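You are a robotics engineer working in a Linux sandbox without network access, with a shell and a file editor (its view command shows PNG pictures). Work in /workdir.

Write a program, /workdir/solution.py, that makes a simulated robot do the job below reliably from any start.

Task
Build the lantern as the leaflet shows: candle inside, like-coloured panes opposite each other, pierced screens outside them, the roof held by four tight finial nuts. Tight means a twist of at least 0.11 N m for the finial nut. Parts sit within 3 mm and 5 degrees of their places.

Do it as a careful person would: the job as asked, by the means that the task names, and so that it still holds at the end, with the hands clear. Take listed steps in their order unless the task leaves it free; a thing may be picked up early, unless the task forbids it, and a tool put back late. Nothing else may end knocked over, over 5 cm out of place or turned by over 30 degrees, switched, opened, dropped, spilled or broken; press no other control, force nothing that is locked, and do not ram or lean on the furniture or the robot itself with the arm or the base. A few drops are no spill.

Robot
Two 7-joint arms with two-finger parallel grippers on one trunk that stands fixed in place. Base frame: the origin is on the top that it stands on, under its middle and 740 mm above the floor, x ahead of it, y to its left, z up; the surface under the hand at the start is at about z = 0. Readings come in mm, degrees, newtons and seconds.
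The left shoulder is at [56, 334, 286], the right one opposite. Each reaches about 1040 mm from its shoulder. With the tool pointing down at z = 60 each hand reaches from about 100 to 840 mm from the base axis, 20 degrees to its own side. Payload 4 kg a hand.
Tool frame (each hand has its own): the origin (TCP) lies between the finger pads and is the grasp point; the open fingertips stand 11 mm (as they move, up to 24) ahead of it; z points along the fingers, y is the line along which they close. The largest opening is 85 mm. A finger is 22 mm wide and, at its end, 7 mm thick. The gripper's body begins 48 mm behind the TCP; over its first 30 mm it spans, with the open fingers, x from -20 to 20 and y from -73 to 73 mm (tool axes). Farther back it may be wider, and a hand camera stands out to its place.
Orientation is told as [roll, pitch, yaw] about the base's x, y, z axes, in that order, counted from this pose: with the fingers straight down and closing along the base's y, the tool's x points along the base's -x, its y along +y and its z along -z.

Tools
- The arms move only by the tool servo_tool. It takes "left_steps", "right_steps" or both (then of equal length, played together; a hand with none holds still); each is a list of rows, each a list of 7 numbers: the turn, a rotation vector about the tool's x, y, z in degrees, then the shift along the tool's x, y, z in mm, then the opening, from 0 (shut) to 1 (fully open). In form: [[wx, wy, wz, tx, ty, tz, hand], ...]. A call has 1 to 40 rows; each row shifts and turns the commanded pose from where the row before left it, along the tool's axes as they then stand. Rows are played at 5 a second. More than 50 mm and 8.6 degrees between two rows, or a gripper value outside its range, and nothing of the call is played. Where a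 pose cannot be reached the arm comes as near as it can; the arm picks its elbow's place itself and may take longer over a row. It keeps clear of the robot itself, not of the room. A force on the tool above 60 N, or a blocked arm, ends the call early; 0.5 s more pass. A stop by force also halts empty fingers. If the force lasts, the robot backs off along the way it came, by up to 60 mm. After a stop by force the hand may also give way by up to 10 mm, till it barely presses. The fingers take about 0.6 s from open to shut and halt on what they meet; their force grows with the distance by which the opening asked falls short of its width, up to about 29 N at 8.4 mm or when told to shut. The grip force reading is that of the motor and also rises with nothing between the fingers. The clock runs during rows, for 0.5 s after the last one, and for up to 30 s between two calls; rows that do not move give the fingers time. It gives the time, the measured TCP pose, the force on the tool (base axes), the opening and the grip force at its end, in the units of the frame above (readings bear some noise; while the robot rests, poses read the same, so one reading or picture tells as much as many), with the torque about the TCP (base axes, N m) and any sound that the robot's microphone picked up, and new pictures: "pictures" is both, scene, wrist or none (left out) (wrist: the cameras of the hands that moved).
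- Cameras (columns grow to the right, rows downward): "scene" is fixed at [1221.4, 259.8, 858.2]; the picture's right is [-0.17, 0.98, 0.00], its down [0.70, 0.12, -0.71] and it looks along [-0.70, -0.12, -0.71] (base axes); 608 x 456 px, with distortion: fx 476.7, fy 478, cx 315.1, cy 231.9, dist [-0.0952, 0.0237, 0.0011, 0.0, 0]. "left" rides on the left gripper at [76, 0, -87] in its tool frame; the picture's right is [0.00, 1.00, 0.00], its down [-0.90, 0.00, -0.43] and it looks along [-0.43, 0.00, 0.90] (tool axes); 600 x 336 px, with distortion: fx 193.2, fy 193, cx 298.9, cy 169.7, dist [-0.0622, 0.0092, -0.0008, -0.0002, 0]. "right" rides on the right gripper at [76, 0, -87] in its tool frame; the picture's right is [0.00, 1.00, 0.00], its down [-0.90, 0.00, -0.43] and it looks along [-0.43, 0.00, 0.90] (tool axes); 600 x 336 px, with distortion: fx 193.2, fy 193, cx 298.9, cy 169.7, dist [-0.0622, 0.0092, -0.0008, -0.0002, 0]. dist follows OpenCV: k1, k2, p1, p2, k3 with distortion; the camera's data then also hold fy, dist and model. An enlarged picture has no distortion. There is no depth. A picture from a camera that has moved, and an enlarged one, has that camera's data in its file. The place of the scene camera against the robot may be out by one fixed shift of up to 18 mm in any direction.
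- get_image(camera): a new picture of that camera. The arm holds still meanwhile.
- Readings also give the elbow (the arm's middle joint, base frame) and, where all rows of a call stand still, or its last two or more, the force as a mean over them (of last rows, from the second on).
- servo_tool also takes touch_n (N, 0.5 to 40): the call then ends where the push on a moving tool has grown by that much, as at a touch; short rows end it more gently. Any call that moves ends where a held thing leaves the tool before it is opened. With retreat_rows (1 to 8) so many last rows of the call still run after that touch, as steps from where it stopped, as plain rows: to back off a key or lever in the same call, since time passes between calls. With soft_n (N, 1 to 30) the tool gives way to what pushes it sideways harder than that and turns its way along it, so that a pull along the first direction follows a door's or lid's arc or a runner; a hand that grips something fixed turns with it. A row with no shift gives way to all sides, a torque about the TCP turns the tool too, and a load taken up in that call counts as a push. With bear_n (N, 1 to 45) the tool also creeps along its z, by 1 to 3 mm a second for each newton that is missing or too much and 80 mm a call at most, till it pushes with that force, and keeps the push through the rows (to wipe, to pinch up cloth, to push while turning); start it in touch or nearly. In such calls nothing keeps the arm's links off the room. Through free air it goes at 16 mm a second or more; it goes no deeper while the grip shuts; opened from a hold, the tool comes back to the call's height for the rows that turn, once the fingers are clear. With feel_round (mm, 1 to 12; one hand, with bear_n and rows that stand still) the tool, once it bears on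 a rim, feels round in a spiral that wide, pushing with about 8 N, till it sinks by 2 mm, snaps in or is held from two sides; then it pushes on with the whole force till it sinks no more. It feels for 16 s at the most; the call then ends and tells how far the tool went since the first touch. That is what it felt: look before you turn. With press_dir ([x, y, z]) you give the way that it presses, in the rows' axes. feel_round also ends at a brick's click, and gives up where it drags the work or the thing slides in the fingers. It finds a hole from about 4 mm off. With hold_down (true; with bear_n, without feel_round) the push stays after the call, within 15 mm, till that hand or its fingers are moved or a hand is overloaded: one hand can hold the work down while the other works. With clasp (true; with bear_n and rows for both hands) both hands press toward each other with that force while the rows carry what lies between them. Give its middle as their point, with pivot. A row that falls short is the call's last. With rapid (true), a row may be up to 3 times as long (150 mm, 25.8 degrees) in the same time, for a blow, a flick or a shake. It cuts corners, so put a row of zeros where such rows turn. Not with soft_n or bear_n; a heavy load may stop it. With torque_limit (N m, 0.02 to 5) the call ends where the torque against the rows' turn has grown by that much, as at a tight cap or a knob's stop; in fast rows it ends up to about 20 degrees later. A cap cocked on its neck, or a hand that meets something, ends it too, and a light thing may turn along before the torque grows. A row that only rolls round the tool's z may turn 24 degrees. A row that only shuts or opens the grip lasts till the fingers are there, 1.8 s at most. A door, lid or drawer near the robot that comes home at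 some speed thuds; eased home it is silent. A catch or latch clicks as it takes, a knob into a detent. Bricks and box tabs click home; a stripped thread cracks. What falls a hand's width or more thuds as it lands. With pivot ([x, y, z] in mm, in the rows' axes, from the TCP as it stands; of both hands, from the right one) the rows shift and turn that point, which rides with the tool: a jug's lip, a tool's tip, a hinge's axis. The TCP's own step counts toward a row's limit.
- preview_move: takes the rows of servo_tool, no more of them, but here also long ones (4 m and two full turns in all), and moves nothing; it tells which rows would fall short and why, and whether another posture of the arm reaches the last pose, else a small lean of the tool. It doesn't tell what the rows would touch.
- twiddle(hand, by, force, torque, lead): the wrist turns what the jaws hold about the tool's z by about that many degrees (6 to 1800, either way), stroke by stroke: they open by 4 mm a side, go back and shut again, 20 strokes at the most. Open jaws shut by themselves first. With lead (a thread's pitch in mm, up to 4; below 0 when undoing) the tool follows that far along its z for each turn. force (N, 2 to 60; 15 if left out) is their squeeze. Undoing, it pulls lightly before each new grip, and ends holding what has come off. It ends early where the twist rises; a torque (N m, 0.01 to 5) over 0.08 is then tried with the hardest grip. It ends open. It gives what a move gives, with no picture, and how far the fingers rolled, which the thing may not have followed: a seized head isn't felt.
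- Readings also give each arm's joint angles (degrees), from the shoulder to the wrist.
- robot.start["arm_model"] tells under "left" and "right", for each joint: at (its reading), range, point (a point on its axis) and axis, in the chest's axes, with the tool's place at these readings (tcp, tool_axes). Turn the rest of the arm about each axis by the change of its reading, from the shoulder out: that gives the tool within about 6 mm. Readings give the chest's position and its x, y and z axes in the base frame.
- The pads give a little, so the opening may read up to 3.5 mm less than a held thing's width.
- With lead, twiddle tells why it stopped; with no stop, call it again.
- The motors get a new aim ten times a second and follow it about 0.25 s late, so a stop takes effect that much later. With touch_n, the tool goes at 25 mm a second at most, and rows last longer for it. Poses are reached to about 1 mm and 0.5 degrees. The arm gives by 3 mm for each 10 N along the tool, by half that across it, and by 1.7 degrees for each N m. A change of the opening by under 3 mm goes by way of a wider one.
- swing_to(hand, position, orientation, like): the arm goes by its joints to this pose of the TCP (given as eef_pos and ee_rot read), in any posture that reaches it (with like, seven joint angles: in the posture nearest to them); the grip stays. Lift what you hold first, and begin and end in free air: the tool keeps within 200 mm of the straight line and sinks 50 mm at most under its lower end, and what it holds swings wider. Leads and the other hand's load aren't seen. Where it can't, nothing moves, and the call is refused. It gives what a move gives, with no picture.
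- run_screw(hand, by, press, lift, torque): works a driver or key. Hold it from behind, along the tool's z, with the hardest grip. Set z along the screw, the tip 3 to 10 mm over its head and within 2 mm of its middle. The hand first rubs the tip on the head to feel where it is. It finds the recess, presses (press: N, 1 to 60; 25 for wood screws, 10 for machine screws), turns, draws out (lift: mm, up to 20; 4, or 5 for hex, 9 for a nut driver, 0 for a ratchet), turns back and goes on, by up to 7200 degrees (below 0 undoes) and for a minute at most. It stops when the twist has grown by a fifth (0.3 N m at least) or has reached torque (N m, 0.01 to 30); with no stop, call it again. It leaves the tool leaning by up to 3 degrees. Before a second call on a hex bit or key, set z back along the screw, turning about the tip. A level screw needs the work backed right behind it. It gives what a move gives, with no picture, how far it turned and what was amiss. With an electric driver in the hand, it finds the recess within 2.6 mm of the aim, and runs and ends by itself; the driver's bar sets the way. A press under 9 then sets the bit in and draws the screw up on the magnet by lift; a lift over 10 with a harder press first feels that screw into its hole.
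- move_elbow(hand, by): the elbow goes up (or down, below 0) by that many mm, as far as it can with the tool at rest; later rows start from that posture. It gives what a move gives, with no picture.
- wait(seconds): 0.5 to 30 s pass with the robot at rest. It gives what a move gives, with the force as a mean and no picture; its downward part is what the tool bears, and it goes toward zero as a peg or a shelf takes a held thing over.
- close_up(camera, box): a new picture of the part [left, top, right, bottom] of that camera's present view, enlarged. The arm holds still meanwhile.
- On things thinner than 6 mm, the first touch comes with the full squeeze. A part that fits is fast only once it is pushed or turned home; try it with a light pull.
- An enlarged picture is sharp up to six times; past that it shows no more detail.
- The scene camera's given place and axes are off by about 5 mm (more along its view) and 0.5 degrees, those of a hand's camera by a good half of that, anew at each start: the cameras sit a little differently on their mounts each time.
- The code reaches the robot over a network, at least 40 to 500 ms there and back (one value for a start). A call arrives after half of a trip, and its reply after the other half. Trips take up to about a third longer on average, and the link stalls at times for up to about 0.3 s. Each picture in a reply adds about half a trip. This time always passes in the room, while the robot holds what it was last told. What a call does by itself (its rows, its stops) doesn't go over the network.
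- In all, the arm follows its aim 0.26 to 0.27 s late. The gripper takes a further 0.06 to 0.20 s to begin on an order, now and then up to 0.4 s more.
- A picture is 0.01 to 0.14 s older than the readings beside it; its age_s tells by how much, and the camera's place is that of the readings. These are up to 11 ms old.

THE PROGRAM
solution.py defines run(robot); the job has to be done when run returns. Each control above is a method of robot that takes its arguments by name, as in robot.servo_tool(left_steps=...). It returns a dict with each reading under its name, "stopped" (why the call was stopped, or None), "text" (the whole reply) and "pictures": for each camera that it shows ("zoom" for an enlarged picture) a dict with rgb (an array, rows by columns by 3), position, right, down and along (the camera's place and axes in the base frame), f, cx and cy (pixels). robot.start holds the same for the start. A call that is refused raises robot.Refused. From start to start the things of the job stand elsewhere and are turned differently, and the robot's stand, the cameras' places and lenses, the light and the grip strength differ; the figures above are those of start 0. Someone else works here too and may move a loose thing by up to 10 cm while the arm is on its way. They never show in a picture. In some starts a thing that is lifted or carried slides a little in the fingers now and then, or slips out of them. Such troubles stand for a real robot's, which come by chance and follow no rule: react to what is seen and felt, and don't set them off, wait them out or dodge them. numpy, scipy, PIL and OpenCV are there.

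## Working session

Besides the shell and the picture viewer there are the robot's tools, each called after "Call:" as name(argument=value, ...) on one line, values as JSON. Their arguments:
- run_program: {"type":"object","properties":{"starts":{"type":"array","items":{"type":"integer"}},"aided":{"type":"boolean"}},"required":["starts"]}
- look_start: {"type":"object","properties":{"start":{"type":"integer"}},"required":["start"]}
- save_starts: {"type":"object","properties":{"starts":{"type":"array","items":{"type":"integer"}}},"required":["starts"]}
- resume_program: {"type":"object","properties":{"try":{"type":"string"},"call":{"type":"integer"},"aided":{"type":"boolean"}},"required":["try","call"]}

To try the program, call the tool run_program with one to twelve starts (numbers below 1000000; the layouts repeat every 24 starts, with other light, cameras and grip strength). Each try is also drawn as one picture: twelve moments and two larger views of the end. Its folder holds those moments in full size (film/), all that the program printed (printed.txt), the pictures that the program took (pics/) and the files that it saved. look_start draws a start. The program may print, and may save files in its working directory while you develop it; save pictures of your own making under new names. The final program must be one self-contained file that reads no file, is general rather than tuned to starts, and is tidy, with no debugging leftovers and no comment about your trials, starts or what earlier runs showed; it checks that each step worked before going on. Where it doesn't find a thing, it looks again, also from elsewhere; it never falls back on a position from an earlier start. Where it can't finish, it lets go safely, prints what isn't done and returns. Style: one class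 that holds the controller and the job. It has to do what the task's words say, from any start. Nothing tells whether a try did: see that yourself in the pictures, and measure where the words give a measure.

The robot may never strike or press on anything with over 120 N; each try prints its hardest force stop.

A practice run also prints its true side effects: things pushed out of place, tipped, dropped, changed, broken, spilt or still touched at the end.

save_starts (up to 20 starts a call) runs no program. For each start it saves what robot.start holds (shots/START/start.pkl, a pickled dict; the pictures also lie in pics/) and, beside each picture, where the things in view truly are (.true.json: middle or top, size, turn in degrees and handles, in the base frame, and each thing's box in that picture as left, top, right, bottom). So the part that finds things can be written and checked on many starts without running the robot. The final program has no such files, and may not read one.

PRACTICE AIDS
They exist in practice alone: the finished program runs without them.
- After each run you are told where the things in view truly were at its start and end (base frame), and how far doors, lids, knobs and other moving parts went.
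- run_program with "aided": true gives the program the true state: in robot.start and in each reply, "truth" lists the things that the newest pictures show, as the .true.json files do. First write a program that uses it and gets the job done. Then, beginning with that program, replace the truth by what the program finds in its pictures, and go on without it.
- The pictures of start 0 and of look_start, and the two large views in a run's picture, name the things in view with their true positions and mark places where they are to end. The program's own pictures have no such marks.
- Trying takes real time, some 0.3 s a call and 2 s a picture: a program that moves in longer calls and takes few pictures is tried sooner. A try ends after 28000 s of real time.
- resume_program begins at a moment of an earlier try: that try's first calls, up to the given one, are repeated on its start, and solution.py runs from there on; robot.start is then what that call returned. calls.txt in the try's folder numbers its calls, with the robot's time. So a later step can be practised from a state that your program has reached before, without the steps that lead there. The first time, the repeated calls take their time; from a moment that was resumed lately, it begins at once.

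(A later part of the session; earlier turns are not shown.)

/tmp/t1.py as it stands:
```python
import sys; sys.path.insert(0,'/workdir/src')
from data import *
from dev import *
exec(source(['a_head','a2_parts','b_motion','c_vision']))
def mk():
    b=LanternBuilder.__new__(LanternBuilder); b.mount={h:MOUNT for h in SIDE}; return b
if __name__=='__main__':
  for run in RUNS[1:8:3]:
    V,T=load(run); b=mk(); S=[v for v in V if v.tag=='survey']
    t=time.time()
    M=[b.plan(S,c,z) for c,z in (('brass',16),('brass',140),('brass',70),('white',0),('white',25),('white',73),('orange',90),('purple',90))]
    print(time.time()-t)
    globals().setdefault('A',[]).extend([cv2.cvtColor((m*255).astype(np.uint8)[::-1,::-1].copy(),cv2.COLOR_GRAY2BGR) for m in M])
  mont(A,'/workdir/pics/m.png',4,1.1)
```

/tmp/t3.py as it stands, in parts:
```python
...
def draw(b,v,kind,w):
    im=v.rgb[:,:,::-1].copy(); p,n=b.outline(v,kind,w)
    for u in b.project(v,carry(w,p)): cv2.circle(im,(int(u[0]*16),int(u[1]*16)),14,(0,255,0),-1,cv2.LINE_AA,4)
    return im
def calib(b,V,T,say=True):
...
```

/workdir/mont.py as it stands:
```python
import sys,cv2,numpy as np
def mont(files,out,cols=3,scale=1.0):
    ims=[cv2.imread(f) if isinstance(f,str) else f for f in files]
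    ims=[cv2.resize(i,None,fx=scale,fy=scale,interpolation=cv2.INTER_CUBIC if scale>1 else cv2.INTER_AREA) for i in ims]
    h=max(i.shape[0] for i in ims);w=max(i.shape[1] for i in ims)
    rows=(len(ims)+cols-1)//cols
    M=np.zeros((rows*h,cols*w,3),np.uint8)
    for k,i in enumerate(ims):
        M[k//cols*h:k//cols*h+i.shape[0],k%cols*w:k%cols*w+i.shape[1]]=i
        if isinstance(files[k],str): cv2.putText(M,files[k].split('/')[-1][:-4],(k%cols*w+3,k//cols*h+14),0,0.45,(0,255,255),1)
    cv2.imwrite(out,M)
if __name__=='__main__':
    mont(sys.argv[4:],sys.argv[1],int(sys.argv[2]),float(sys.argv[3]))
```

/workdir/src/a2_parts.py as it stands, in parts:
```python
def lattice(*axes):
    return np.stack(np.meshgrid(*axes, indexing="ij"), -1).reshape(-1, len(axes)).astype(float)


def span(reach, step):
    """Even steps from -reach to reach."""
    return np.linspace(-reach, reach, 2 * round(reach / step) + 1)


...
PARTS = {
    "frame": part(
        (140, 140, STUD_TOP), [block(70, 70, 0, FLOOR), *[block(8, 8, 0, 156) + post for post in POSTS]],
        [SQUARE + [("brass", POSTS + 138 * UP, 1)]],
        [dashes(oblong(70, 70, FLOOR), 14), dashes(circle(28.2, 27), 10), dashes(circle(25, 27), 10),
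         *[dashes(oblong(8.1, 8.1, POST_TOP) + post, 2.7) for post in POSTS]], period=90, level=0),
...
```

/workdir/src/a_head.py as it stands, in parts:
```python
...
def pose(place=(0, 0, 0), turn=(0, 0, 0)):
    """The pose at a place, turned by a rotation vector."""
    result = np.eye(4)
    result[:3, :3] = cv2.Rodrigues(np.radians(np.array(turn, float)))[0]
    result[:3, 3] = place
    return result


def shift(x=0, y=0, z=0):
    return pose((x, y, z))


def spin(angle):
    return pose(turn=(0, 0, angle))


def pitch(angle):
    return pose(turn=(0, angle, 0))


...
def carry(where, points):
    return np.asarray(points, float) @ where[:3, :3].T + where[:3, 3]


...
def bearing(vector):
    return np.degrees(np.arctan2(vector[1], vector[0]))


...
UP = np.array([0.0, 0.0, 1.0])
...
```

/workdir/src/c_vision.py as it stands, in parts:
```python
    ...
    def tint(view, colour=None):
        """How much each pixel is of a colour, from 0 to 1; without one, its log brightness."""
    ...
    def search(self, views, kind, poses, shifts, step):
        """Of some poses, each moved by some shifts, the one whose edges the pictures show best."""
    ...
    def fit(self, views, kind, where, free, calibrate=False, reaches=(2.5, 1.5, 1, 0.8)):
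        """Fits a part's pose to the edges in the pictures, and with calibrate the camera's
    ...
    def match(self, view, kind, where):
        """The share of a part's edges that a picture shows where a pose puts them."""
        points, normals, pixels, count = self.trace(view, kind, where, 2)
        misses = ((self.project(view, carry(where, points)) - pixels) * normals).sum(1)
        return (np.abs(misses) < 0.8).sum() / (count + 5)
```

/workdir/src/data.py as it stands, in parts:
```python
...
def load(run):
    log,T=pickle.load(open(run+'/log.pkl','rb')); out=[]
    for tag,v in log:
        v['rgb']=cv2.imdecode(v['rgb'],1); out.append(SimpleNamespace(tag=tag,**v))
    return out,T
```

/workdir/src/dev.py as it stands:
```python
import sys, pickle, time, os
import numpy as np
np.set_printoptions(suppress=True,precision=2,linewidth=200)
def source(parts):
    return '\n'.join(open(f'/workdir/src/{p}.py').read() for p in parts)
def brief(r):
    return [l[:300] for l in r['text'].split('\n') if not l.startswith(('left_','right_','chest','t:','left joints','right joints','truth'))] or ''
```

```bash
cd /workdir && ls runs; ls runs/018*; cat runs/018*/printed.txt | tail -20; grep -v "^   #" runs/018*/out.txt | cut -c1-170 | head -230
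```

```text
002_start1
004_start0
005_start0
006_start0
007_start0
008_start0
009_start16
010_start0
011_start0
012_start0
013_start15
014_start1
014_start2
014_start5
014_start6
015_start6
016_start6
017_start11
017_start12
017_start13
017_start19
017_start22
017_start5
018_start0
calls.txt
film
film.png
log.pkl
out.txt
pics
printed.txt
solution.py
TROUBLE 269 the nut has been moved
TROUBLE 360 the nut did not come tight
TROUBLE 404 the nut does not go onto its stud
TROUBLE 437 the nut does not go onto its stud
Not done: nut 3, nut 4 442 calls
STEP survey [] # 0 cpu 1
STEP sweep ['left'] # 2 cpu 2
     match #22 frame 0.59 [372.1 148.    0. ] y73.3 t0.0
     match #24 frame 0.61 [372.1 148.    0. ] y73.3 t0.0
     match #26 frame 0.60 [372.1 148.    0. ] y73.3 t0.0
     match #28 frame 0.63 [372.1 148.    0. ] y73.3 t0.0
  inspect left frame True [372.1 148.    0. ] y73.3 t0.0
      frame truth-est [-0.1 -0.   0. ] yaw -0.3 tilt 0 0.0
     match #32 frame 0.61 [372.1 148.3   0. ] y73.1 t0.0
     match #34 frame 0.63 [372.1 148.3   0. ] y73.1 t0.0
     match #36 frame 0.58 [372.1 148.3   0. ] y73.1 t0.0
     match #38 frame 0.65 [372.1 148.3   0. ] y73.1 t0.0
  inspect right frame True [372.1 148.3   0. ] y73.1 t0.0
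      frame truth-est [-0.1 -0.3  0. ] yaw -0.1 tilt 0 0.0
     match #40 rack 0.48 [ 285.8 -140.1    8. ] y137.2 t0.0
     match #42 rack 0.60 [ 285.8 -140.1    8. ] y137.2 t0.0
     match #44 rack 0.52 [ 285.8 -140.1    8. ] y137.2 t0.0
  inspect right rack True [ 285.8 -140.1    8. ] y137.2 t0.0
STEP set_candle [] # 45 cpu 13
     match #47 candle 0.82 [725.2 307.9   8.7] y0.0 t0.0
     match #49 candle 0.60 [725.2 307.9   8.7] y0.0 t0.0
  inspect left candle True [725.2 307.9   8.7] y0.0 t0.0
      candle truth-est [ 0.8  0.1 -0.7] yaw 7.0 tilt 0 0.0
  choose candle ('take tw-49 lean0 hold', '[-0.  0. 68.] y180.0 t180.0', 'put [372.1 148.3  18. ] y73.1 t0.0 tw-45 lean0') 1.2s
     match #51 candle 0.72 [725.7 308.3   8.7] y120.0 t0.0
  confirm candle True [0.3 0.2 0.2]
      candle truth-est [ 0.5 -0.  -0.9] yaw 7.0 tilt 0 0.0
     HELD candle truth-est [-0.2 -0.4  0.4] yaw 6.9 tilt 0 0.1
     match #57 frame 0.61 [372. 148.   0.] y73.4 t0.0
  confirm frame True [-0.2 -0.3  0. ]
      frame truth-est [0. 0. 0.] yaw -0.4 tilt 0 0.0
  lower 1.1
     match #64 candle 0.54 [371.6 147.5  19.1] y163.6 t0.1
  confirm candle True [ 0.5 -0.2  0. ]
      candle truth-est [ 0.3  0.4 -1.1] yaw 7.4 tilt 0 0.1
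STEP set_sheet ['orange pane', 0] # 65 cpu 17
     match #67 orange pane 0.53 [255.2 -76.8   8. ] y137.7 t0.0
  inspect right orange pane True [255.2 -76.8   8. ] y137.7 t0.0
      orange pane truth-est [-0.2 -0.2  0. ] yaw 0.3 tilt 0 0.0
  choose orange pane ('take tw56 lean0 hold', '[  0.   0. 114.] y180.0 t180.0', False) 0.0s
     match #69 orange pane 0.77 [255.2 -77.3   8. ] y-42.2 t0.0
  confirm orange pane True [ 0.2 -0.4  0. ]
      orange pane truth-est [-0.3  0.2  0. ] yaw 0.3 tilt 0 0.0
     HELD orange pane truth-est [ 0.  -0.3  0.1] yaw -0.4 tilt 0 0.1
     match #75 frame 0.62 [372.3 148.3   0. ] y73.0 t0.0
  confirm frame True [0.3 0.3 0. ]
      frame truth-est [-0.3 -0.3  0. ] yaw -0.0 tilt 0 0.0
  lower 0.1
     match #83 orange pane 0.91 [323.2 162.5  18. ] y-106.8 t0.0
  confirm orange pane True [-0.5 -0.5  0. ]
      orange pane truth-est [0.8 0.5 0. ] yaw -0.2 tilt 0 0.0
STEP set_sheet ['orange pane', 180] # 83 cpu 18
     match #85 orange pane 0.53 [ 185.8 -154.     8. ] y137.8 t0.0
  inspect right orange pane True [ 185.8 -154.     8. ] y137.8 t0.0
      orange pane truth-est [-0.8  0.   0. ] yaw 0.2 tilt 0 0.0
  choose orange pane ('take tw49 lean0 hold', '[  0.   0. 114.] y180.0 t180.0', False) 0.0s
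     match #87 orange pane 0.91 [ 185.6 -154.3    8. ] y-41.7 t0.0
  confirm orange pane True [-0.1 -0.1  0. ]
      orange pane truth-est [-0.7  0.1  0. ] yaw 0.2 tilt 0 0.0
     HELD orange pane truth-est [ 0.6 -0.5  0.1] yaw -0.1 tilt 0 0.1
     match #93 frame 0.55 [372.3 148.4   0. ] y73.0 t0.0
  confirm frame True [0.  0.1 0. ]
      frame truth-est [-0.3 -0.4  0. ] yaw 0.0 tilt 0 0.0
  lower -0.1
     match #101 orange pane 0.91 [421.3 133.1  18. ] y-107.0 t0.0
  confirm orange pane True [ 0.4 -0.4  0. ]
      orange pane truth-est [-0.3 -0.1  0. ] yaw -0.0 tilt 0 0.0
STEP set_sheet ['purple pane', 90] # 101 cpu 20
     match #103 purple pane 0.74 [290.3 -38.3   8. ] y137.7 t0.0
  inspect right purple pane True [290.3 -38.3   8. ] y137.7 t0.0
      purple pane truth-est [-0.3  0.3  0. ] yaw 0.3 tilt 0 0.0
  choose purple pane ('take tw60 lean0 hold', '[  0.   0. 114.] y180.0 t180.0', False) 0.0s
     match #105 purple pane 0.91 [290.2 -38.5   8. ] y-42.3 t0.0
  confirm purple pane True [-0.  -0.1  0. ]
      purple pane truth-est [-0.3  0.4  0. ] yaw 0.2 tilt 0 0.0
     HELD purple pane truth-est [0.3 0.3 1.5] yaw 0.2 tilt 0 0.1
     match #111 frame 0.62 [372.2 148.4   0. ] y73.1 t0.0
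  confirm frame True [-0.1 -0.   0. ]
      frame truth-est [-0.2 -0.4  0. ] yaw -0.1 tilt 0 0.0
  lower 0.1
     match #119 purple pane 0.60 [356.6 100.7  18. ] y163.1 t0.0
  confirm purple pane True [-0.9  0.9  0. ]
      purple pane truth-est [ 1.4 -0.7  0. ] yaw -0.1 tilt 0 0.0
STEP set_sheet ['purple pane', 270] # 119 cpu 21
     match #121 purple pane 0.56 [ 220.5 -115.2    8. ] y137.8 t0.0
  inspect right purple pane True [ 220.5 -115.2    8. ] y137.8 t0.0
      purple pane truth-est [-0.5  0.2  0. ] yaw 0.2 tilt 0 0.0
  choose purple pane ('take tw52 lean0 hold', '[  0.   0. 114.] y180.0 t180.0', False) 0.0s
     match #123 purple pane 0.77 [ 220.6 -115.7    8. ] y-42.5 t0.0
  confirm purple pane True [ 0.2 -0.3  0. ]
      purple pane truth-est [-0.7  0.5  0. ] yaw 0.3 tilt 0 0.0
     HELD purple pane truth-est [ 0.7 -0.1  0.5] yaw -0.1 tilt 0 0.4
     match #129 frame 0.53 [372.  148.5   0. ] y73.0 t0.0
  confirm frame True [-0.2  0.1  0. ]
      frame truth-est [-0.  -0.5  0. ] yaw 0.0 tilt 0 0.0
  lower -0.0
     match #137 purple pane 0.67 [386.5 197.6  18. ] y163.2 t0.0
  confirm purple pane True [-0.4  0.5  0. ]
      purple pane truth-est [ 0.5 -0.6  0. ] yaw -0.2 tilt 0 0.0
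STEP set_sheet ['screen', 0] # 137 cpu 22
     match #139 screen 0.47 [ 385.1 -127.1    8. ] y137.8 t0.0
  inspect right screen True [ 385.1 -127.1    8. ] y137.8 t0.0
      screen truth-est [0.9 1.1 0. ] yaw 0.2 tilt 1 0.0
  choose screen ('take tw81 lean0 hold', '[  0.   0. 126.] y180.0 t180.0', False) 0.0s
     match #141 screen 0.84 [ 385.  -127.2    8. ] y-42.2 t0.0
  confirm screen True [-0. -0.  0.]
      screen truth-est [0.9 1.1 0. ] yaw 0.2 tilt 1 0.0
     HELD screen truth-est [-0.1  0.3  0.6] yaw 0.0 tilt 0 0.1
     match #147 frame 0.59 [372.5 147.9   0. ] y73.0 t0.0
  confirm frame True [ 0.4 -0.5  0. ]
      frame truth-est [-0.5  0.1  0. ] yaw -0.0 tilt 0 0.0
     match #157 screen 0.65 [316.  164.9  18. ] y-106.3 t0.0
  confirm screen True [-1.1  0.1  0. ]
      screen truth-est [1.  0.1 0. ] yaw -0.7 tilt 0 0.0
STEP set_sheet ['screen', 90] # 157 cpu 24
     match #159 screen 0.53 [ 350.6 -165.8    8. ] y137.7 t0.0
  inspect right screen True [ 350.6 -165.8    8. ] y137.7 t0.0
      screen truth-est [0.4 1.8 0. ] yaw 0.3 tilt 1 0.0
  choose screen ('take tw81 lean0 hold', '[  0.   0. 126.] y180.0 t180.0', False) 0.0s
     match #161 screen 0.72 [ 350.4 -165.7    8. ] y-42.2 t0.0
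  confirm screen True [-0.1  0.   0. ]
      screen truth-est [0.5 1.8 0. ] yaw 0.2 tilt 1 0.0
     HELD screen truth-est [ 0.7 -0.1  0.6] yaw -0.3 tilt 0 0.1
     match #167 frame 0.59 [372.4 148.5   0. ] y73.0 t0.0
  confirm frame True [-0.1  0.6  0. ]
      frame truth-est [-0.4 -0.5  0. ] yaw 0.0 tilt 0 0.0
     match #177 screen 0.63 [355.6  93.3  18. ] y163.2 t0.0
  confirm screen True [0.1 0.2 0. ]
      screen truth-est [ 0.4 -0.3  0. ] yaw -0.2 tilt 0 0.0
STEP set_sheet ['screen', 180] # 177 cpu 25
     match #179 screen 0.54 [ 315.5 -204.1    8. ] y137.7 t0.0
  inspect right screen True [ 315.5 -204.1    8. ] y137.7 t0.0
      screen truth-est [0.5 1.1 0. ] yaw 0.3 tilt 1 0.0
  choose screen ('take tw82 lean0 hold', '[  0.   0. 126.] y180.0 t180.0', False) 0.0s
     match #181 screen 0.79 [ 315.2 -204.6    8. ] y-42.3 t0.0
  confirm screen True [-0.3 -0.4  0. ]
      screen truth-est [0.8 1.5 0. ] yaw 0.3 tilt 1 0.0
     HELD screen truth-est [ 0.1 -0.5  0.3] yaw -0.2 tilt 0 0.1
     match #187 frame 0.57 [372.1 148.4   0. ] y73.1 t0.0
  confirm frame True [-0.2 -0.1  0. ]
      frame truth-est [-0.1 -0.4  0. ] yaw -0.1 tilt 0 0.0
     match #197 screen 0.54 [426.4 130.7  18. ] y-107.0 t0.0
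  confirm screen True [-1.2 -0.9  0. ]
      screen truth-est [0.6 0.3 0. ] yaw -0.0 tilt 0 0.0
STEP set_sheet ['screen', 270] # 197 cpu 26
     match #199 screen 0.70 [ 280.7 -243.1    8. ] y137.7 t0.0
  inspect right screen True [ 280.7 -243.1    8. ] y137.7 t0.0
      screen truth-est [0.3 1.1 0. ] yaw 0.3 tilt 1 0.0
  choose screen ('take tw85 lean0 hold', '[  0.   0. 126.] y180.0 t180.0', False) 0.0s
     match #201 screen 0.84 [ 280.2 -243.     8. ] y-42.2 t0.0
  confirm screen True [-0.3  0.3  0. ]
      screen truth-est [0.6 0.8 0. ] yaw 0.4 tilt 1 0.0
     HELD screen truth-est [0.4 0.2 0.2] yaw -0.2 tilt 0 0.1
     match #207 frame 0.60 [372.  148.4   0. ] y73.0 t0.0
  confirm frame True [-0.1 -0.   0. ]
      frame truth-est [-0.  -0.4  0. ] yaw 0.0 tilt 0 0.0
     match #217 screen 0.58 [388.5 204.9  18. ] y163.0 t0.0
  confirm screen True [-0.5  1.2  0. ]
      screen truth-est [ 0.5 -0.9  0. ] yaw -0.0 tilt 0 0.0
STEP set_roof [] # 217 cpu 28
     match #221 roof 0.73 [571.4 275.3   8.5] y41.3 t0.0
     match #223 roof 0.84 [571.4 275.3   8.5] y41.3 t0.0
  inspect left roof True [571.4 275.3   8.5] y41.3 t0.0
      roof truth-est [ 0.6  0.7 -0.5] yaw -0.3 tilt 0 0.0
  choose roof ('take tw-23 lean0 hold', '[-0.  0. 78.] y180.0 t180.0', 'put [372.  148.4 146. ] y163.0 t0.0 tw33 lean0') 0.1s
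     match #225 roof 0.84 [571.1 275.5   8.5] y131.5 t0.0
  confirm roof True [-0.1  0.1 -0. ]
      roof truth-est [ 0.7  0.6 -0.4] yaw -0.4 tilt 0 0.0
     HELD roof truth-est [-0.1 -0.   0.6] yaw -0.1 tilt 0 0.3
     match #231 frame 0.57 [371.7 147.9   0. ] y73.4 t0.0
  confirm frame True [-0.3 -0.4  0. ]
      frame truth-est [0.3 0.1 0. ] yaw -0.4 tilt 0 0.0
     HELD roof truth-est [-0.1 -0.   0.6] yaw -0.1 tilt 0 0.3
     match #232 roof 0.80 [328.6 160.1 179.6] y163.2 t2.4
  lower 2.6
     HELD roof truth-est [-0.5 -2.7  0.7] yaw -0.4 tilt 2 0.1
     match #237 frame 0.62 [372.  148.1   0. ] y73.3 t0.0
  confirm frame True [0.3 0.2 0. ]
      frame truth-est [ 0.  -0.1  0. ] yaw -0.3 tilt 0 0.0
     HELD roof truth-est [-0.5 -2.7  0.7] yaw -0.4 tilt 2 0.1
     match #238 roof 0.84 [330.  162.7 179.7] y163.4 t3.4
  lower 1.6
STEP set_nut [] # 242 cpu 30
     match #244 nut 0.55 [557.4 141.    1.6] y0.0 t0.0
     match #246 nut 0.62 [557.4 141.    1.6] y0.0 t0.0
  inspect left nut True [557.4 141.    1.6] y0.0 t0.0
      nut truth-est [ 0.6 -0.  -1.6] yaw -5.0 tilt 0 0.0
  choose nut ('take tw-48 lean0 hold', '[-0.  0. 27.] y180.0 t180.0', False) 0.1s
     match #248 nut 0.82 [557.6 140.7   1.6] y90.0 t0.0
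  confirm nut True [ 0.1 -0.  -0.3]
      nut truth-est [ 0.6  0.  -1.3] yaw -5.0 tilt 0 0.0
     HELD nut truth-est [-0.1 -0.2  0.9] yaw -4.5 tilt 0 0.2
     match #255 lantern 0.91 [372.3 147.2   0. ] y73.4 t0.0
  confirm lantern True [ 0.3 -1.   0. ]
     HELD nut truth-est [-0.1 -0.2  0.9] yaw -4.5 tilt 0 0.2
     match #256 stud 0.49 [335.1 216.3 149. ] y133.4 t0.0
  confirm stud True [-0.8  2.   0. ]
  lower 0.4
STEP set_nut [] # 263 cpu 33
     match #265 nut 0.61 [602.    1.6   0.3] y0.0 t0.0
     match #267 nut 0.57 [602.    1.6   0.3] y0.0 t0.0
  inspect left nut True [602.    1.6   0.3] y0.0 t0.0
      nut truth-est [ 1.   0.4 -0.3] yaw -4.0 tilt 0 0.0
  choose nut ('take tw-46 lean0 hold', '[-0.  0. 27.] y180.0 t180.0', False) 0.1s
     match #269 nut 0.00 [598.   -2.4   0.3] y90.0 t0.0
  confirm nut False [0. 0. 0.]
      nut truth-est [-79.   31.4  -0.3] yaw -4.0 tilt 0 0.0
nut 2: the nut has been moved
STEP set_nut [] # 269 cpu 35
     match #271 nut 0.00 [581.  -19.4   0. ] y0.0 t0.0
     match #273 nut 0.00 [581.  -19.4   0. ] y0.0 t0.0
  inspect left nut False [602.    1.6   0.3] y90.0 t0.0
      nut truth-est [-79.   31.4  -0.3] yaw -4.0 tilt 0 0.0
STEP sweep ['left'] # 273 cpu 36
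     match #283 nut 0.68 [522.7  32.6   1.3] y0.0 t0.0
     match #285 nut 0.62 [522.7  32.6   1.3] y0.0 t0.0
  inspect left nut True [522.7  32.6   1.3] y0.0 t0.0
      nut truth-est [ 0.3  0.4 -1.3] yaw -4.0 tilt 0 0.0
  choose nut ('take tw-53 lean0 hold', '[-0.  0. 27.] y180.0 t180.0', False) 0.1s
     match #287 nut 0.86 [522.8  32.9   1.3] y75.0 t0.0
  confirm nut True [0.  0.1 0.4]
      nut truth-est [ 0.3  0.3 -1.8] yaw -4.0 tilt 0 0.0
     HELD nut truth-est [ 0.1 -0.3  1.6] yaw -3.5 tilt 0 0.2
     match #293 lantern 0.55 [371.3 148.3   0. ] y73.6 t0.0
  confirm lantern True [-1.   1.1  0. ]
     HELD nut truth-est [ 0.1 -0.3  1.6] yaw -3.5 tilt 0 0.2
     match #294 stud 0.26 [406.8  83.4 149. ] y118.6 t0.0
  confirm stud False [0. 0. 0.]
  lower 7.3
     HELD nut truth-est [ 0.  -0.1  1.7] yaw -2.8 tilt 0 0.0
```

```bash
cd /workdir && cat /tmp/t4.py; cat src/data.py; cat /tmp/t3.py; cat /tmp/t2.py; ls shots | head -50
```

```text
exec(open('/tmp/t3.py').read().split("if __name__")[0].replace("exec(open('/tmp/t1.py').read().split(\"","") if 0 else open('/tmp/t3.py').read().rsplit("if __name__",1)[0])
def resting(kind,place,tilts):
    out=[]
    for tilt in tilts:
        for yaw in (range(0,360,15) if tilt else [0]):
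            w=spin(yaw)@pitch(tilt)@shift(z=-PARTS[kind].size[2]/2)
            out.append(pose(place*(1-UP)-UP*carry(w,PARTS[kind].body)[:,2].min())@w)
    return out
if __name__=='__main__':
  ims=[]; K=sys.argv[1]
  for run in RUNS:
    V,T=load(run); b=mk(); [vars(v).update(width=85 if "hover" not in v.tag else 36,load=None) for v in V]
    F=calib(b,V,T,False)
    for i,v in enumerate(V):
        if v.tag==K+' hover':
            W=V[i-3:i]; t=v.target; c=np.array(t['centre'])+np.r_[np.random.uniform(-8,8,2),0]; t0=time.time()
            if K=='roof':
                w=pose(c*(1-UP)+8*UP)@spin(t['yaw']+np.random.uniform(-4,4))
                w=b.search(W,K,[w@spin(a) for a in span(7,1.75)],lattice(span(15,2.5),span(15,2.5),(0,)),3)
            else:
                w=b.search(W,K,resting(K,c,(0,88,126) if K=='nut' else (0,90)),lattice(span(12,3),span(12,3),(0,8)),3)
            w=b.fit(W,K,w,(0,1,2,5),reaches=(4,2.5,1.5,1))
            w2=b.fit([v],K,b.search([v],K,[w],lattice(span(6,1.5),span(6,1.5),(0,)),2),(0,1,5))
            w3=b.fit(W+[v],K,w2,(0,1,2,5))
            mid=UP*PARTS[K].size[2]/2
            print(t['tilt'],round(tilt_of(w)),carry(w,mid)-t['centre'],carry(w2,mid)-carry(w,mid),carry(w3,mid)-t['centre'],round(wrap(bearing(w[:,2 if t['tilt'] else 0])-bearing(w2[:,2 if t['tilt'] else 0])),1),np.array([b.match(u,K,w) for u in W]+[b.match(v,K,w2)]),round(time.time()-t0,1))
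            if K!='nut' or t['tilt'] or len(ims)<4: ims+=[draw(b,W[0],K,w),draw(b,v,K,w2)]
  mont([i[:,100:500] for i in ims],'/workdir/pics/m.png',4,1)
import sys,glob,pickle,cv2,numpy as np
sys.path.insert(0,'/workdir'); sys.path.insert(0,'/workdir/src')
from types import SimpleNamespace
from mont import mont
RUNS=[r for r in sorted(glob.glob('/workdir/runs/01[47]_*')) if not r.endswith('014_start5')]
def load(run):
    log,T=pickle.load(open(run+'/log.pkl','rb')); out=[]
    for tag,v in log:
        v['rgb']=cv2.imdecode(v['rgb'],1); out.append(SimpleNamespace(tag=tag,**v))
    return out,T
exec(open('/tmp/t1.py').read().split("if __name__")[0])
def draw(b,v,kind,w):
    im=v.rgb[:,:,::-1].copy(); p,n=b.outline(v,kind,w)
    for u in b.project(v,carry(w,p)): cv2.circle(im,(int(u[0]*16),int(u[1]*16)),14,(0,255,0),-1,cv2.LINE_AA,4)
    return im
def calib(b,V,T,say=True):
    F={}
    for h in SIDE:
        W=[v for v in V if v.tag=='frame' and v.hand==h]
        if not W: continue
        t=W[0].target
        w=pose(np.array(t['centre'])*(1-UP)+np.r_[np.random.uniform(-8,8,2),0])@spin(t['yaw']+np.random.uniform(-4,4)); t0=time.time()
        w=b.search(W,'frame',[w@spin(a) for a in span(7,1.75)],lattice(span(15,2.5),span(15,2.5),(0,)),3)
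        w=b.fit(W,'frame',w,(0,1,5),True,(5,4,2.5,1.5,1,.8)); F[h]=w
        e=inv(MOUNT)@b.mount[h]
        if say: print(h,w[:2,3]-t['centre'][:2],round(wrap(bearing(w[:,0])-t['yaw'],90),2),'mount',place_of(e),turn_of(e),np.array([b.match(v,'frame',w) for v in W]),
          'single',np.array([(inv(w)@b.fit([v],'frame',w,(0,1,5)))[:2,3] for v in W]).ravel(),round(time.time()-t0,1))
    return F
if __name__=='__main__':
  ims=[]
  for run in RUNS:
    V,T=load(run); b=mk(); print(run)
    F=calib(b,V,T)
    ims+=[draw(b,v,'frame',F[v.hand]) for v in V if v.tag=='frame'][:4] if len(ims)<8 else []
  mont(ims,'/workdir/pics/m.png',2,1.3)
exec(open('/tmp/t3.py').read().rsplit("if __name__",1)[0])
ims=[]
for run in RUNS:
    V,T=load(run); b=mk(); S=[v for v in V if v.tag=='survey' and (v.hand=='left' or len(sys.argv)>1)]
    b.shoulder={'left':np.array([56,334,286.]),'right':np.array([56,-334,286.])}
    g=lambda n:[t for t in T if n in t['name'] and 'board' not in t['name']]
    t0=time.time(); b.leaflet=b.spot_leaflet(S); things=[]; print(run)
    F=calib(b,V,T,False)
    for k,n in KIT.items():
        it=b.spot(S,k,things); print('  ',k,end=': ')
        for i,w in zip(range(n+1),it):
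            t=min(g(k) if k!='rack' else [dict(u,yaw=u['yaw']+90) for u in T if 'sheet board' in u['name']],key=lambda t:norm(np.array(t['centre'][:2])-w[:2,3]))
            e=(np.array(t['centre'])-w[:3,3])@w[:3,:3]
            if i<n: things.append(SimpleNamespace(kind=k,pose=w)); print(round(b.last_score,2),e[:2].round(),round(wrap(bearing(w[:,0])-t['yaw'],PARTS[k].period)) if not PARTS[k].tilts else '',end='; ')
            else: print('| next',round(b.last_score,2),end='')
        print()
    R=things[0].pose; W=[v for v in V if v.tag=='survey' and v.hand=='right']
    if W:
        R=b.search(W,'rack',[R@spin(a) for a in span(6,1)],lattice(span(15,2.5),span(15,2.5),(0,)),2.5); R=b.fit(W,'rack',R,(0,1,5),reaches=(3,2)); print('   rack',np.array([b.match(v,"rack",R) for v in W]))
    things=[]
    for slot in SLOTS:
        w=R@pose(slot); sc={k:float(b.share(S+W,PARTS[k].signs[0][0][0],carry(w,lattice(span(36,12),(0,),(70,100)))[None]).mean()) for k in ('orange pane','purple pane','screen')}
        k=max(sc,key=sc.get); things.append(SimpleNamespace(kind=k,pose=w)); t=min(g(k),key=lambda t:norm(np.array(t['centre'][:2])-w[:2,3]))
        print(k[0],np.round(list(sc.values()),1),((np.array(t['centre'])-w[:3,3])@w[:3,:3])[:2].round(1),end=' ')
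    print()
    for v in V:
        if v.tag=='sheet':
            t=v.target; th=min(things,key=lambda o:norm(o.pose[:2,3]-t['centre'][:2])); k=th.kind; w=th.pose
            w=b.search([v],k,[w@spin(a) for a in span(3,1)],carry(w,lattice(span(5,1),span(6,1),(0,)))-w[:3,3],1)
            w=b.fit([v],k,w,(0,1,5),reaches=(1.2,1,.8))
            print('     ',k,((np.array(t['centre'])-w[:3,3])@w[:3,:3])[:2],round(wrap(bearing(w[:,0])-t['yaw'],180),1),round(b.match(v,k,w),2),end='')
    print(time.time()-t0)
0
1
10
11
12
13
14
15
16
17
18
19
2
20
21
22
23
3
4
5
6
7
8
9
```

```bash
cd /workdir && grep -v "^   #" runs/018*/out.txt | cut -c1-170 | tail -n +231 | head -90; sed -n '/#255 /,/#263 /p' runs/018*/out.txt | cut -c1-420; cat /tmp/t1.py
```

```text
     match #299 lantern 0.47 [371.1 148.1   0. ] y74.0 t0.0
  confirm lantern True [-0.2 -0.1  0. ]
     HELD nut truth-est [ 0.  -0.1  1.7] yaw -2.8 tilt 0 0.0
     match #300 stud 0.39 [406.9  83.3 149. ] y119.0 t0.0
  confirm stud True [-1.3  2.   0. ]
  lower 0.9
STEP set_nut [] # 307 cpu 40
     match #309 nut 0.80 [754.9 162.6   8.2] y0.0 t0.0
     match #311 nut 0.71 [754.9 162.6   8.2] y0.0 t0.0
  inspect left nut True [754.9 162.6   8.2] y0.0 t0.0
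      nut truth-est [ 0.1  0.4 -0.2] yaw -5.0 tilt 0 0.0
  choose nut None 0.0s
STEP restage [] # 311 cpu 42
  choose nut ('take tw6 lean4 hold', '[ 1.  0. 27.] y180.0 t176.0', 'put [571.3 275.4   8.4] y120.0 t0.0 tw-35 lean4') 5.0s
     match #313 nut 0.77 [754.9 162.9   8.2] y165.0 t0.0
  confirm nut True [0.  0.2 0.1]
      nut truth-est [ 0.   0.2 -0.3] yaw -5.0 tilt 0 0.0
  lower -0.0
     match #324 nut 0.71 [570.9 275.6   7.6] y0.0 t0.0
     match #326 nut 0.30 [570.9 275.6   7.6] y0.0 t0.0
  inspect left nut False [572.  276.1   8.4] y120.1 t0.0
      nut truth-est [ 0.  -0.1 -0.4] yaw -4.1 tilt 0 0.0
STEP sweep ['left'] # 326 cpu 49
     match #336 nut 0.71 [571.3 275.5   7.3] y0.0 t0.0
     match #338 nut 0.68 [571.3 275.5   7.3] y0.0 t0.0
  inspect left nut True [571.3 275.5   7.3] y0.0 t0.0
      nut truth-est [0.7 0.5 0.7] yaw -4.0 tilt 0 0.0
  choose nut ('take tw-32 lean0 hold', '[-0.  0. 27.] y180.0 t180.0', False) 0.1s
     match #340 nut 0.66 [570.9 276.7   7.3] y120.0 t0.0
  confirm nut True [0.1 0.3 1.3]
      nut truth-est [ 0.6  0.2 -0.6] yaw -4.0 tilt 0 0.0
     HELD nut truth-est [0.5 0.2 0.7] yaw -4.2 tilt 0 0.2
     match #346 lantern 0.63 [372.  147.6   0. ] y73.6 t0.0
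  confirm lantern True [ 0.9 -0.5  0. ]
     HELD nut truth-est [0.5 0.2 0.7] yaw -4.2 tilt 0 0.2
     match #347 stud 0.47 [305.1 111.7 149. ] y148.6 t0.0
  confirm stud True [0.2 0.7 0. ]
  lower 6.1
     HELD nut truth-est [ 0.3 -0.4  0.5] yaw -4.5 tilt 0 0.2
     match #352 lantern 0.64 [372.  147.8   0. ] y73.6 t0.0
  confirm lantern True [0.  0.2 0. ]
     HELD nut truth-est [ 0.3 -0.4  0.5] yaw -4.5 tilt 0 0.2
     match #353 stud 0.69 [303.5 112.8 149. ] y148.6 t0.0
  confirm stud True [-1.5  1.6  0. ]
  lower 0.0
nut 3: the nut did not come tight
STEP set_nut [] # 360 cpu 53
     match #362 nut 0.88 [783.7 101.9  -0.1] y0.0 t0.0
     match #364 nut 0.39 [783.7 101.9  -0.1] y0.0 t0.0
  inspect left nut True [783.7 101.9  -0.1] y0.0 t0.0
      nut truth-est [1.3 0.1 0.1] yaw 7.0 tilt 0 0.0
  choose nut None 0.0s
STEP restage [] # 364 cpu 54
  choose nut ('take tw-7 lean12 hold', '[ 3.5  0.  28.6] y180.0 t168.0', 'put [522.7  32.7   1.8] y100.0 t0.0 tw-38 lean12') 6.2s
     match #366 nut 0.84 [784.  102.   -0.1] y150.0 t0.0
  confirm nut True [ 0.1  0.2 -0.6]
      nut truth-est [ 1.2 -0.1  0.7] yaw 7.0 tilt 0 0.0
  lower -2.5
     match #377 nut 0.50 [522.1  31.6   0.6] y0.0 t0.0
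     match #379 nut 0.54 [522.1  31.6   0.6] y0.0 t0.0
  inspect left nut True [522.1  31.6   0.6] y0.0 t0.0
      nut truth-est [ 0.9  0.4 -0.6] yaw 1.0 tilt 0 0.0
  choose nut ('take tw-53 lean0 hold', '[-0.  0. 27.] y180.0 t180.0', False) 0.1s
     match #381 nut 0.88 [522.3  32.    0.6] y75.0 t0.0
  confirm nut True [0.1 0.1 0.6]
      nut truth-est [ 0.8  0.3 -1.2] yaw 1.0 tilt 0 0.0
     HELD nut truth-est [-0.2  0.5  1.7] yaw 1.3 tilt 0 0.1
     match #387 lantern 0.79 [371.1 147.6   0. ] y73.3 t0.0
  confirm lantern True [-0.9 -0.2  0. ]
     HELD nut truth-est [-0.2  0.5  1.7] yaw 1.3 tilt 0 0.1
     match #388 stud 0.57 [305.9 112.3 149. ] y88.3 t0.0
  confirm stud True [2.  0.9 0. ]
  lower 13.8
     HELD nut truth-est [  1.5   0.2 -11.3] yaw 1.5 tilt 16 0.3
     match #394 lantern 0.74 [370.8 147.6   0. ] y73.4 t0.0
  confirm lantern True [-0.3 -0.   0. ]
     HELD nut truth-est [  1.5   0.2 -11.3] yaw 1.5 tilt 16 0.3
     match #395 stud 0.57 [306.1 112.4 149. ] y88.4 t0.0
  confirm stud True [2.4 1.1 0. ]
  lower 13.3
     HELD nut truth-est [  0.8   0.3 -11.3] yaw 1.9 tilt 16 0.4
     match #400 lantern 0.74 [370.9 147.5   0. ] y73.3 t0.0
  confirm lantern True [ 0.1 -0.1  0. ]
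     HELD nut truth-est [  0.8   0.3 -11.3] yaw 1.9 tilt 16 0.4
     match #401 stud 0.54 [306.3 112.9 149. ] y88.3 t0.0
  confirm stud True [2.6 1.6 0. ]
  lower 13.9
nut 3: the nut does not go onto its stud
  lower -3.1
STEP set_nut [] # 409 cpu 65
     match #255 lantern 0.91 [372.3 147.2   0. ] y73.4 t0.0
  confirm lantern True [ 0.3 -1.   0. ]
     HELD nut truth-est [-0.1 -0.2  0.9] yaw -4.5 tilt 0 0.2
     match #256 stud 0.49 [335.1 216.3 149. ] y133.4 t0.0
  confirm stud True [-0.8  2.   0. ]
   #257 549s servo l [334.7, 215.8, 200.6] [-0.1, 0.1, 133.6] o 21.6 F [0.5, 0.7, -1.4] J [ 10   7 -14 121   2  52  21] 
   #258 552s servo l [335.2, 216.4, 186.0] [-0.1, 0.1, 133.6] o 21.6 F [0.3, -0.4, 1.4] J [ 10   9 -14 122   3  49  21] stopped in row 12 (left hand): the force on the tool changed by as much as was asked; the commanded pose now lies on the row's line, as far along as the tool got
  lower 0.4
   #259 616s twidd l [336.0, 215.7, 183.7] [0.2, -0.4, -87.0] o 31.9 F [0.8, 0.0, 0.4] J [ -33   57 -105  122   55   84  175] fingers rolled: 940.0 | strokes: 6
   #260 687s twidd l [335.8, 217.0, 181.9] [-0.3, -0.4, -87.0] o 31.9 F [0.8, -0.2, 0.5] J [ -33   58 -105  122   55   84  176] fingers rolled: 900.0 | strokes: 6
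   #261 725s twidd l [335.5, 217.1, 181.1] [-0.4, 0.1, -8.2] o 31.9 F [0.0, -0.2, 0.6] J [-37  37 -88 122  42  64 117] fingers rolled: 321.0 | strokes: 4 | stopped: the twist at the wrist rose to the torque asked for
   #262 727s servo l [335.3, 217.2, 251.0] [-0.4, 0.1, -8.2] o 34.9 F [0.2, -1.0, 0.2] J [-44  34 -98 114  34  75 123] 
   #263 734s servo l [440.6, 400.4, 375.9] [0.0, -0.1, -179.7] o 34.9 F [-1.0, 0.0, 1.1] J [-48  15 -50  82  12  88  -2] 
import sys; sys.path.insert(0,'/workdir/src')
from data import *
from dev import *
exec(source(['a_head','a2_parts','b_motion','c_vision']))
def mk():
    b=LanternBuilder.__new__(LanternBuilder); b.mount={h:MOUNT for h in SIDE}; return b
if __name__=='__main__':
  for run in RUNS[1:8:3]:
    V,T=load(run); b=mk(); S=[v for v in V if v.tag=='survey']
    t=time.time()
    M=[b.plan(S,c,z) for c,z in (('brass',16),('brass',140),('brass',70),('white',0),('white',25),('white',73),('orange',90),('purple',90))]
    print(time.time()-t)
    globals().setdefault('A',[]).extend([cv2.cvtColor((m*255).astype(np.uint8)[::-1,::-1].copy(),cv2.COLOR_GRAY2BGR) for m in M])
  mont(A,'/workdir/pics/m.png',4,1.1)
```

View /workdir/runs/018_start0/film.png

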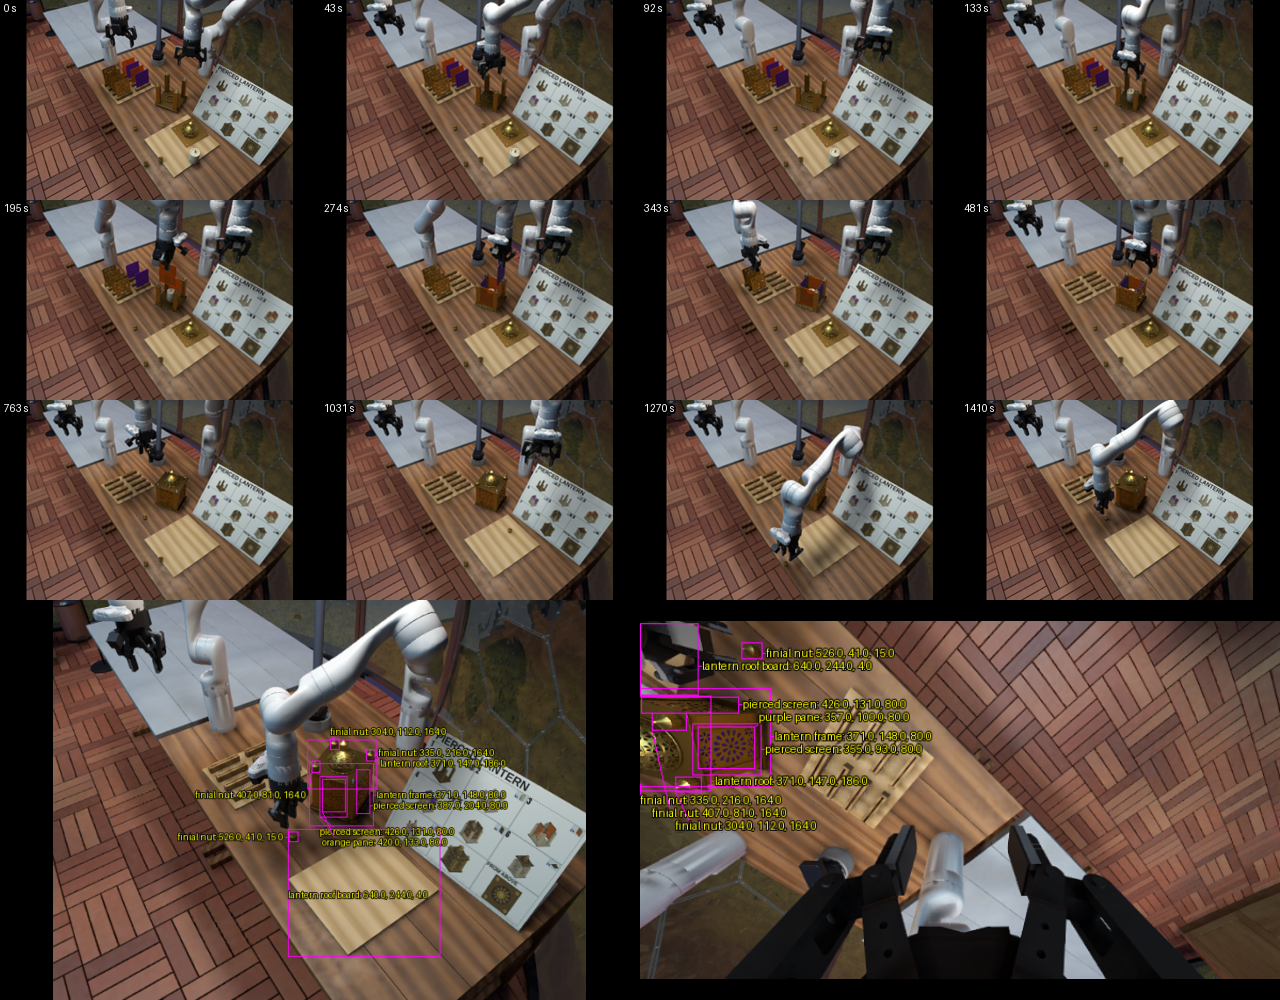

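```bash
cd /workdir && cat > /tmp/n1.py <<'EOF'
exec(open('/tmp/t3.py').read().rsplit("if __name__",1)[0])
def resting(kind, place, tilt, yaw):
    where = spin(yaw) @ pitch(tilt) @ shift(z=-PARTS[kind].size[2] / 2 if tilt > 45 else 0)
    return pose(place - UP * carry(where, PARTS[kind].body)[:, 2].min()) @ where
ims=[]; K='nut'
np.random.seed(int(sys.argv[1]))
for run in RUNS:
    V,T=load(run); b=mk(); [vars(v).update(width=85 if "hover" not in v.tag else 36,load=None) for v in V]
    print(run); F=calib(b,V,T,True)
    for i,v in enumerate(V):
        if v.tag==K+' hover':
            W=V[i-3:i]; t=v.target; c=np.array(t['centre'])*(1-UP)+np.r_[np.random.uniform(-8,8,2),0]; t0=time.time()
            if not t['tilt']: continue
            res=[]
            for tilt in (0,88,126):
                for q in (range(0,360,90) if tilt else [0]):
                    w=b.search(W,K,[resting(K,c,tilt,q+y) for y in (range(0,90,15) if tilt else [0])],lattice(span(21,3),span(21,3),(0,8)),3)
                    w=b.fit(W,K,w,(0,1,2,5) if tilt else (0,1,2),reaches=(6,4.5,3,1.2,.8))
                    res.append((np.mean([b.match(u,K,w) for u in W]),tilt,w))
            res.sort(key=lambda r:-r[0]); mid=UP*15
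            print('  true',t['tilt'],[(round(m,2),ti,round(bearing(w[:,2]))) for m,ti,w in res[:5]],carry(res[0][2],mid)-t['centre'],round(time.time()-t0,1))
            for u in W:
                ims.append(draw(b,u,K,res[0][2])[:,100:500])
            ims.append(cv2.cvtColor((b.tint(W[0],'yellow')*255).astype(np.uint8),8)[:,100:500])
mont(ims,'/workdir/pics/m.png',4,.9)
EOF
python3 /tmp/n1.py 0
```

```text
/workdir/runs/014_start1
left [-0.16 -0.4 ] -0.01 mount [-1.17 -1.09  1.54] [-0.   -0.04  0.69] [0.65 0.63 0.61 0.61] single [-0.04 -0.02 -0.03 -0.01  0.12 -0.03  0.02 -0.02] 0.8
right [-0.3  -0.39] 0.13 mount [ 0.8   0.21 -3.62] [-0.08  0.26 -0.02] [0.64 0.64 0.61 0.66] single [-0.05 -0.09 -0.05 -0.01 -0.08  0.13  0.07  0.05] 0.8
  true 126 [(np.float64(0.91), 126, -31), (np.float64(0.9), 126, -31), (np.float64(0.54), 126, 138), (np.float64(0.54), 88, 145), (np.float64(0.53), 126, 161)] [-0.52 -0.25  1.72] 2.3
/workdir/runs/014_start2
left [-0.55 -0.17] -0.0 mount [ 4.62 -2.78  4.11] [-0.28  0.24 -0.12] [0.66 0.61 0.63 0.67] single [ 0.11 -0.   -0.04 -0.02  0.05 -0.17 -0.08  0.24] 0.9
right [-0.28 -0.27] -0.02 mount [ 3.04 -0.91  1.35] [-0.05  0.27 -0.06] [0.67 0.63 0.57 0.64] single [ 0.02 -0.03 -0.01  0.02  0.03  0.06 -0.03  0.01] 0.9
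/workdir/runs/014_start6
left [0.01 0.17] 0.34 mount [-0.02 -0.69  4.02] [-0.04  0.16 -0.19] [0.71 0.59 0.62 0.58] single [-0.03 -0.04 -0.    0.06 -0.06  0.06  0.07 -0.04] 0.8
right [0.07 0.22] 0.26 mount [-0.67  1.28  1.57] [ 0.23  0.32 -0.05] [0.66 0.63 0.59 0.63] single [-0.04  0.04  0.08  0.01  0.01 -0.12 -0.02 -0.01] 0.7
/workdir/runs/017_start11
left [0.29 0.18] 0.22 mount [ 1.58 -2.21 -6.63] [ 0.02 -0.01  0.1 ] [0.62 0.64 0.63 0.64] single [-0.01  0.14  0.05 -0.06  0.11  0.   -0.08 -0.01] 0.8
right [0.54 0.13] 0.24 mount [1.22 1.08 2.12] [-0.03 -0.1  -0.02] [0.64 0.65 0.59 0.64] single [ 0.06 -0.12 -0.04  0.06 -0.24 -0.06  0.09  0.06] 0.8
  true 126 [(np.float64(0.88), 126, -83), (np.float64(0.88), 126, -83), (np.float64(0.62), 88, -89), (np.float64(0.62), 126, 89), (np.float64(0.62), 88, -90)] [0.02 0.3  1.39] 2.1
/workdir/runs/017_start12
left [0.21 0.12] -0.38 mount [ 1.68 -0.35 -1.84] [0.13 0.22 0.  ] [0.7  0.6  0.61 0.68] single [-0.06  0.    0.09 -0.06 -0.14  0.31  0.   -0.07] 0.8
right [0.42 0.2 ] -0.51 mount [-3.41  1.81 -1.72] [-0.05 -0.03 -0.01] [0.69 0.6  0.58 0.67] single [ 0.03  0.07  0.02 -0.04  0.08  0.24 -0.07 -0.02] 0.8
/workdir/runs/017_start13
left [-0.36  0.21] -0.18 mount [-2.12  3.22  1.13] [ 0.35 -0.11  0.04] [0.65 0.62 0.64 0.62] single [ 0.02  0.09 -0.04 -0.08  0.17 -0.05 -0.1  -0.01] 0.7
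right [-0.33  0.22] -0.28 mount [ 2.07 -0.93  0.43] [ 0.   -0.23  0.37] [0.67 0.65 0.61 0.64] single [ 0.03 -0.02 -0.02 -0.01 -0.04  0.11  0.    0.03] 0.8
  true 88 [(np.float64(0.8), 88, -43), (np.float64(0.54), 126, -38), (np.float64(0.52), 126, -37), (np.float64(0.48), 126, 142), (np.float64(0.47), 126, 124)] [ 0.53 -0.04  0.32] 2.2
/workdir/runs/017_start19
left [0.6  0.29] 0.35 mount [-0.03 -4.4  -1.83] [-0.07  0.43 -0.04] [0.65 0.65 0.67 0.63] single [ 0.05  0.13 -0.03 -0.1   0.18 -0.03 -0.14  0.01] 0.8
right [0.45 0.26] 0.46 mount [ 2.27  3.48 -6.1 ] [ 0.1   0.33 -0.19] [0.59 0.64 0.64 0.63] single [-0.05 -0.08 -0.01  0.02 -0.15  0.05  0.1  -0.02] 0.8
  true 88 [(np.float64(0.77), 88, -67), (np.float64(0.6), 126, -65), (np.float64(0.56), 126, 110), (np.float64(0.52), 126, 103), (np.float64(0.52), 126, -76)] [-0.23 -0.1   0.49] 2.3
/workdir/runs/017_start22
left [0.32 0.31] -0.13 mount [ 4.17  0.1  -4.43] [ 0.   -0.07 -0.09] [0.58 0.65 0.64 0.61] single [ 0.01  0.15  0.09  0.03  0.08 -0.19 -0.07 -0.  ] 0.8
right [0.4  0.27] 0.03 mount [-2.38 -1.93 -5.02] [0.34 0.26 0.02] [0.61 0.63 0.58 0.63] single [ 0.06  0.06  0.01 -0.07 -0.03 -0.05 -0.03  0.07] 0.8
/workdir/runs/017_start5
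left [0.19 0.57] 0.13 mount [ 0.6   0.81 -5.49] [-0.05  0.01  0.03] [0.68 0.65 0.59 0.61] single [ 0.07  0.17  0.02 -0.02  0.16 -0.09 -0.07 -0.04] 0.8
```

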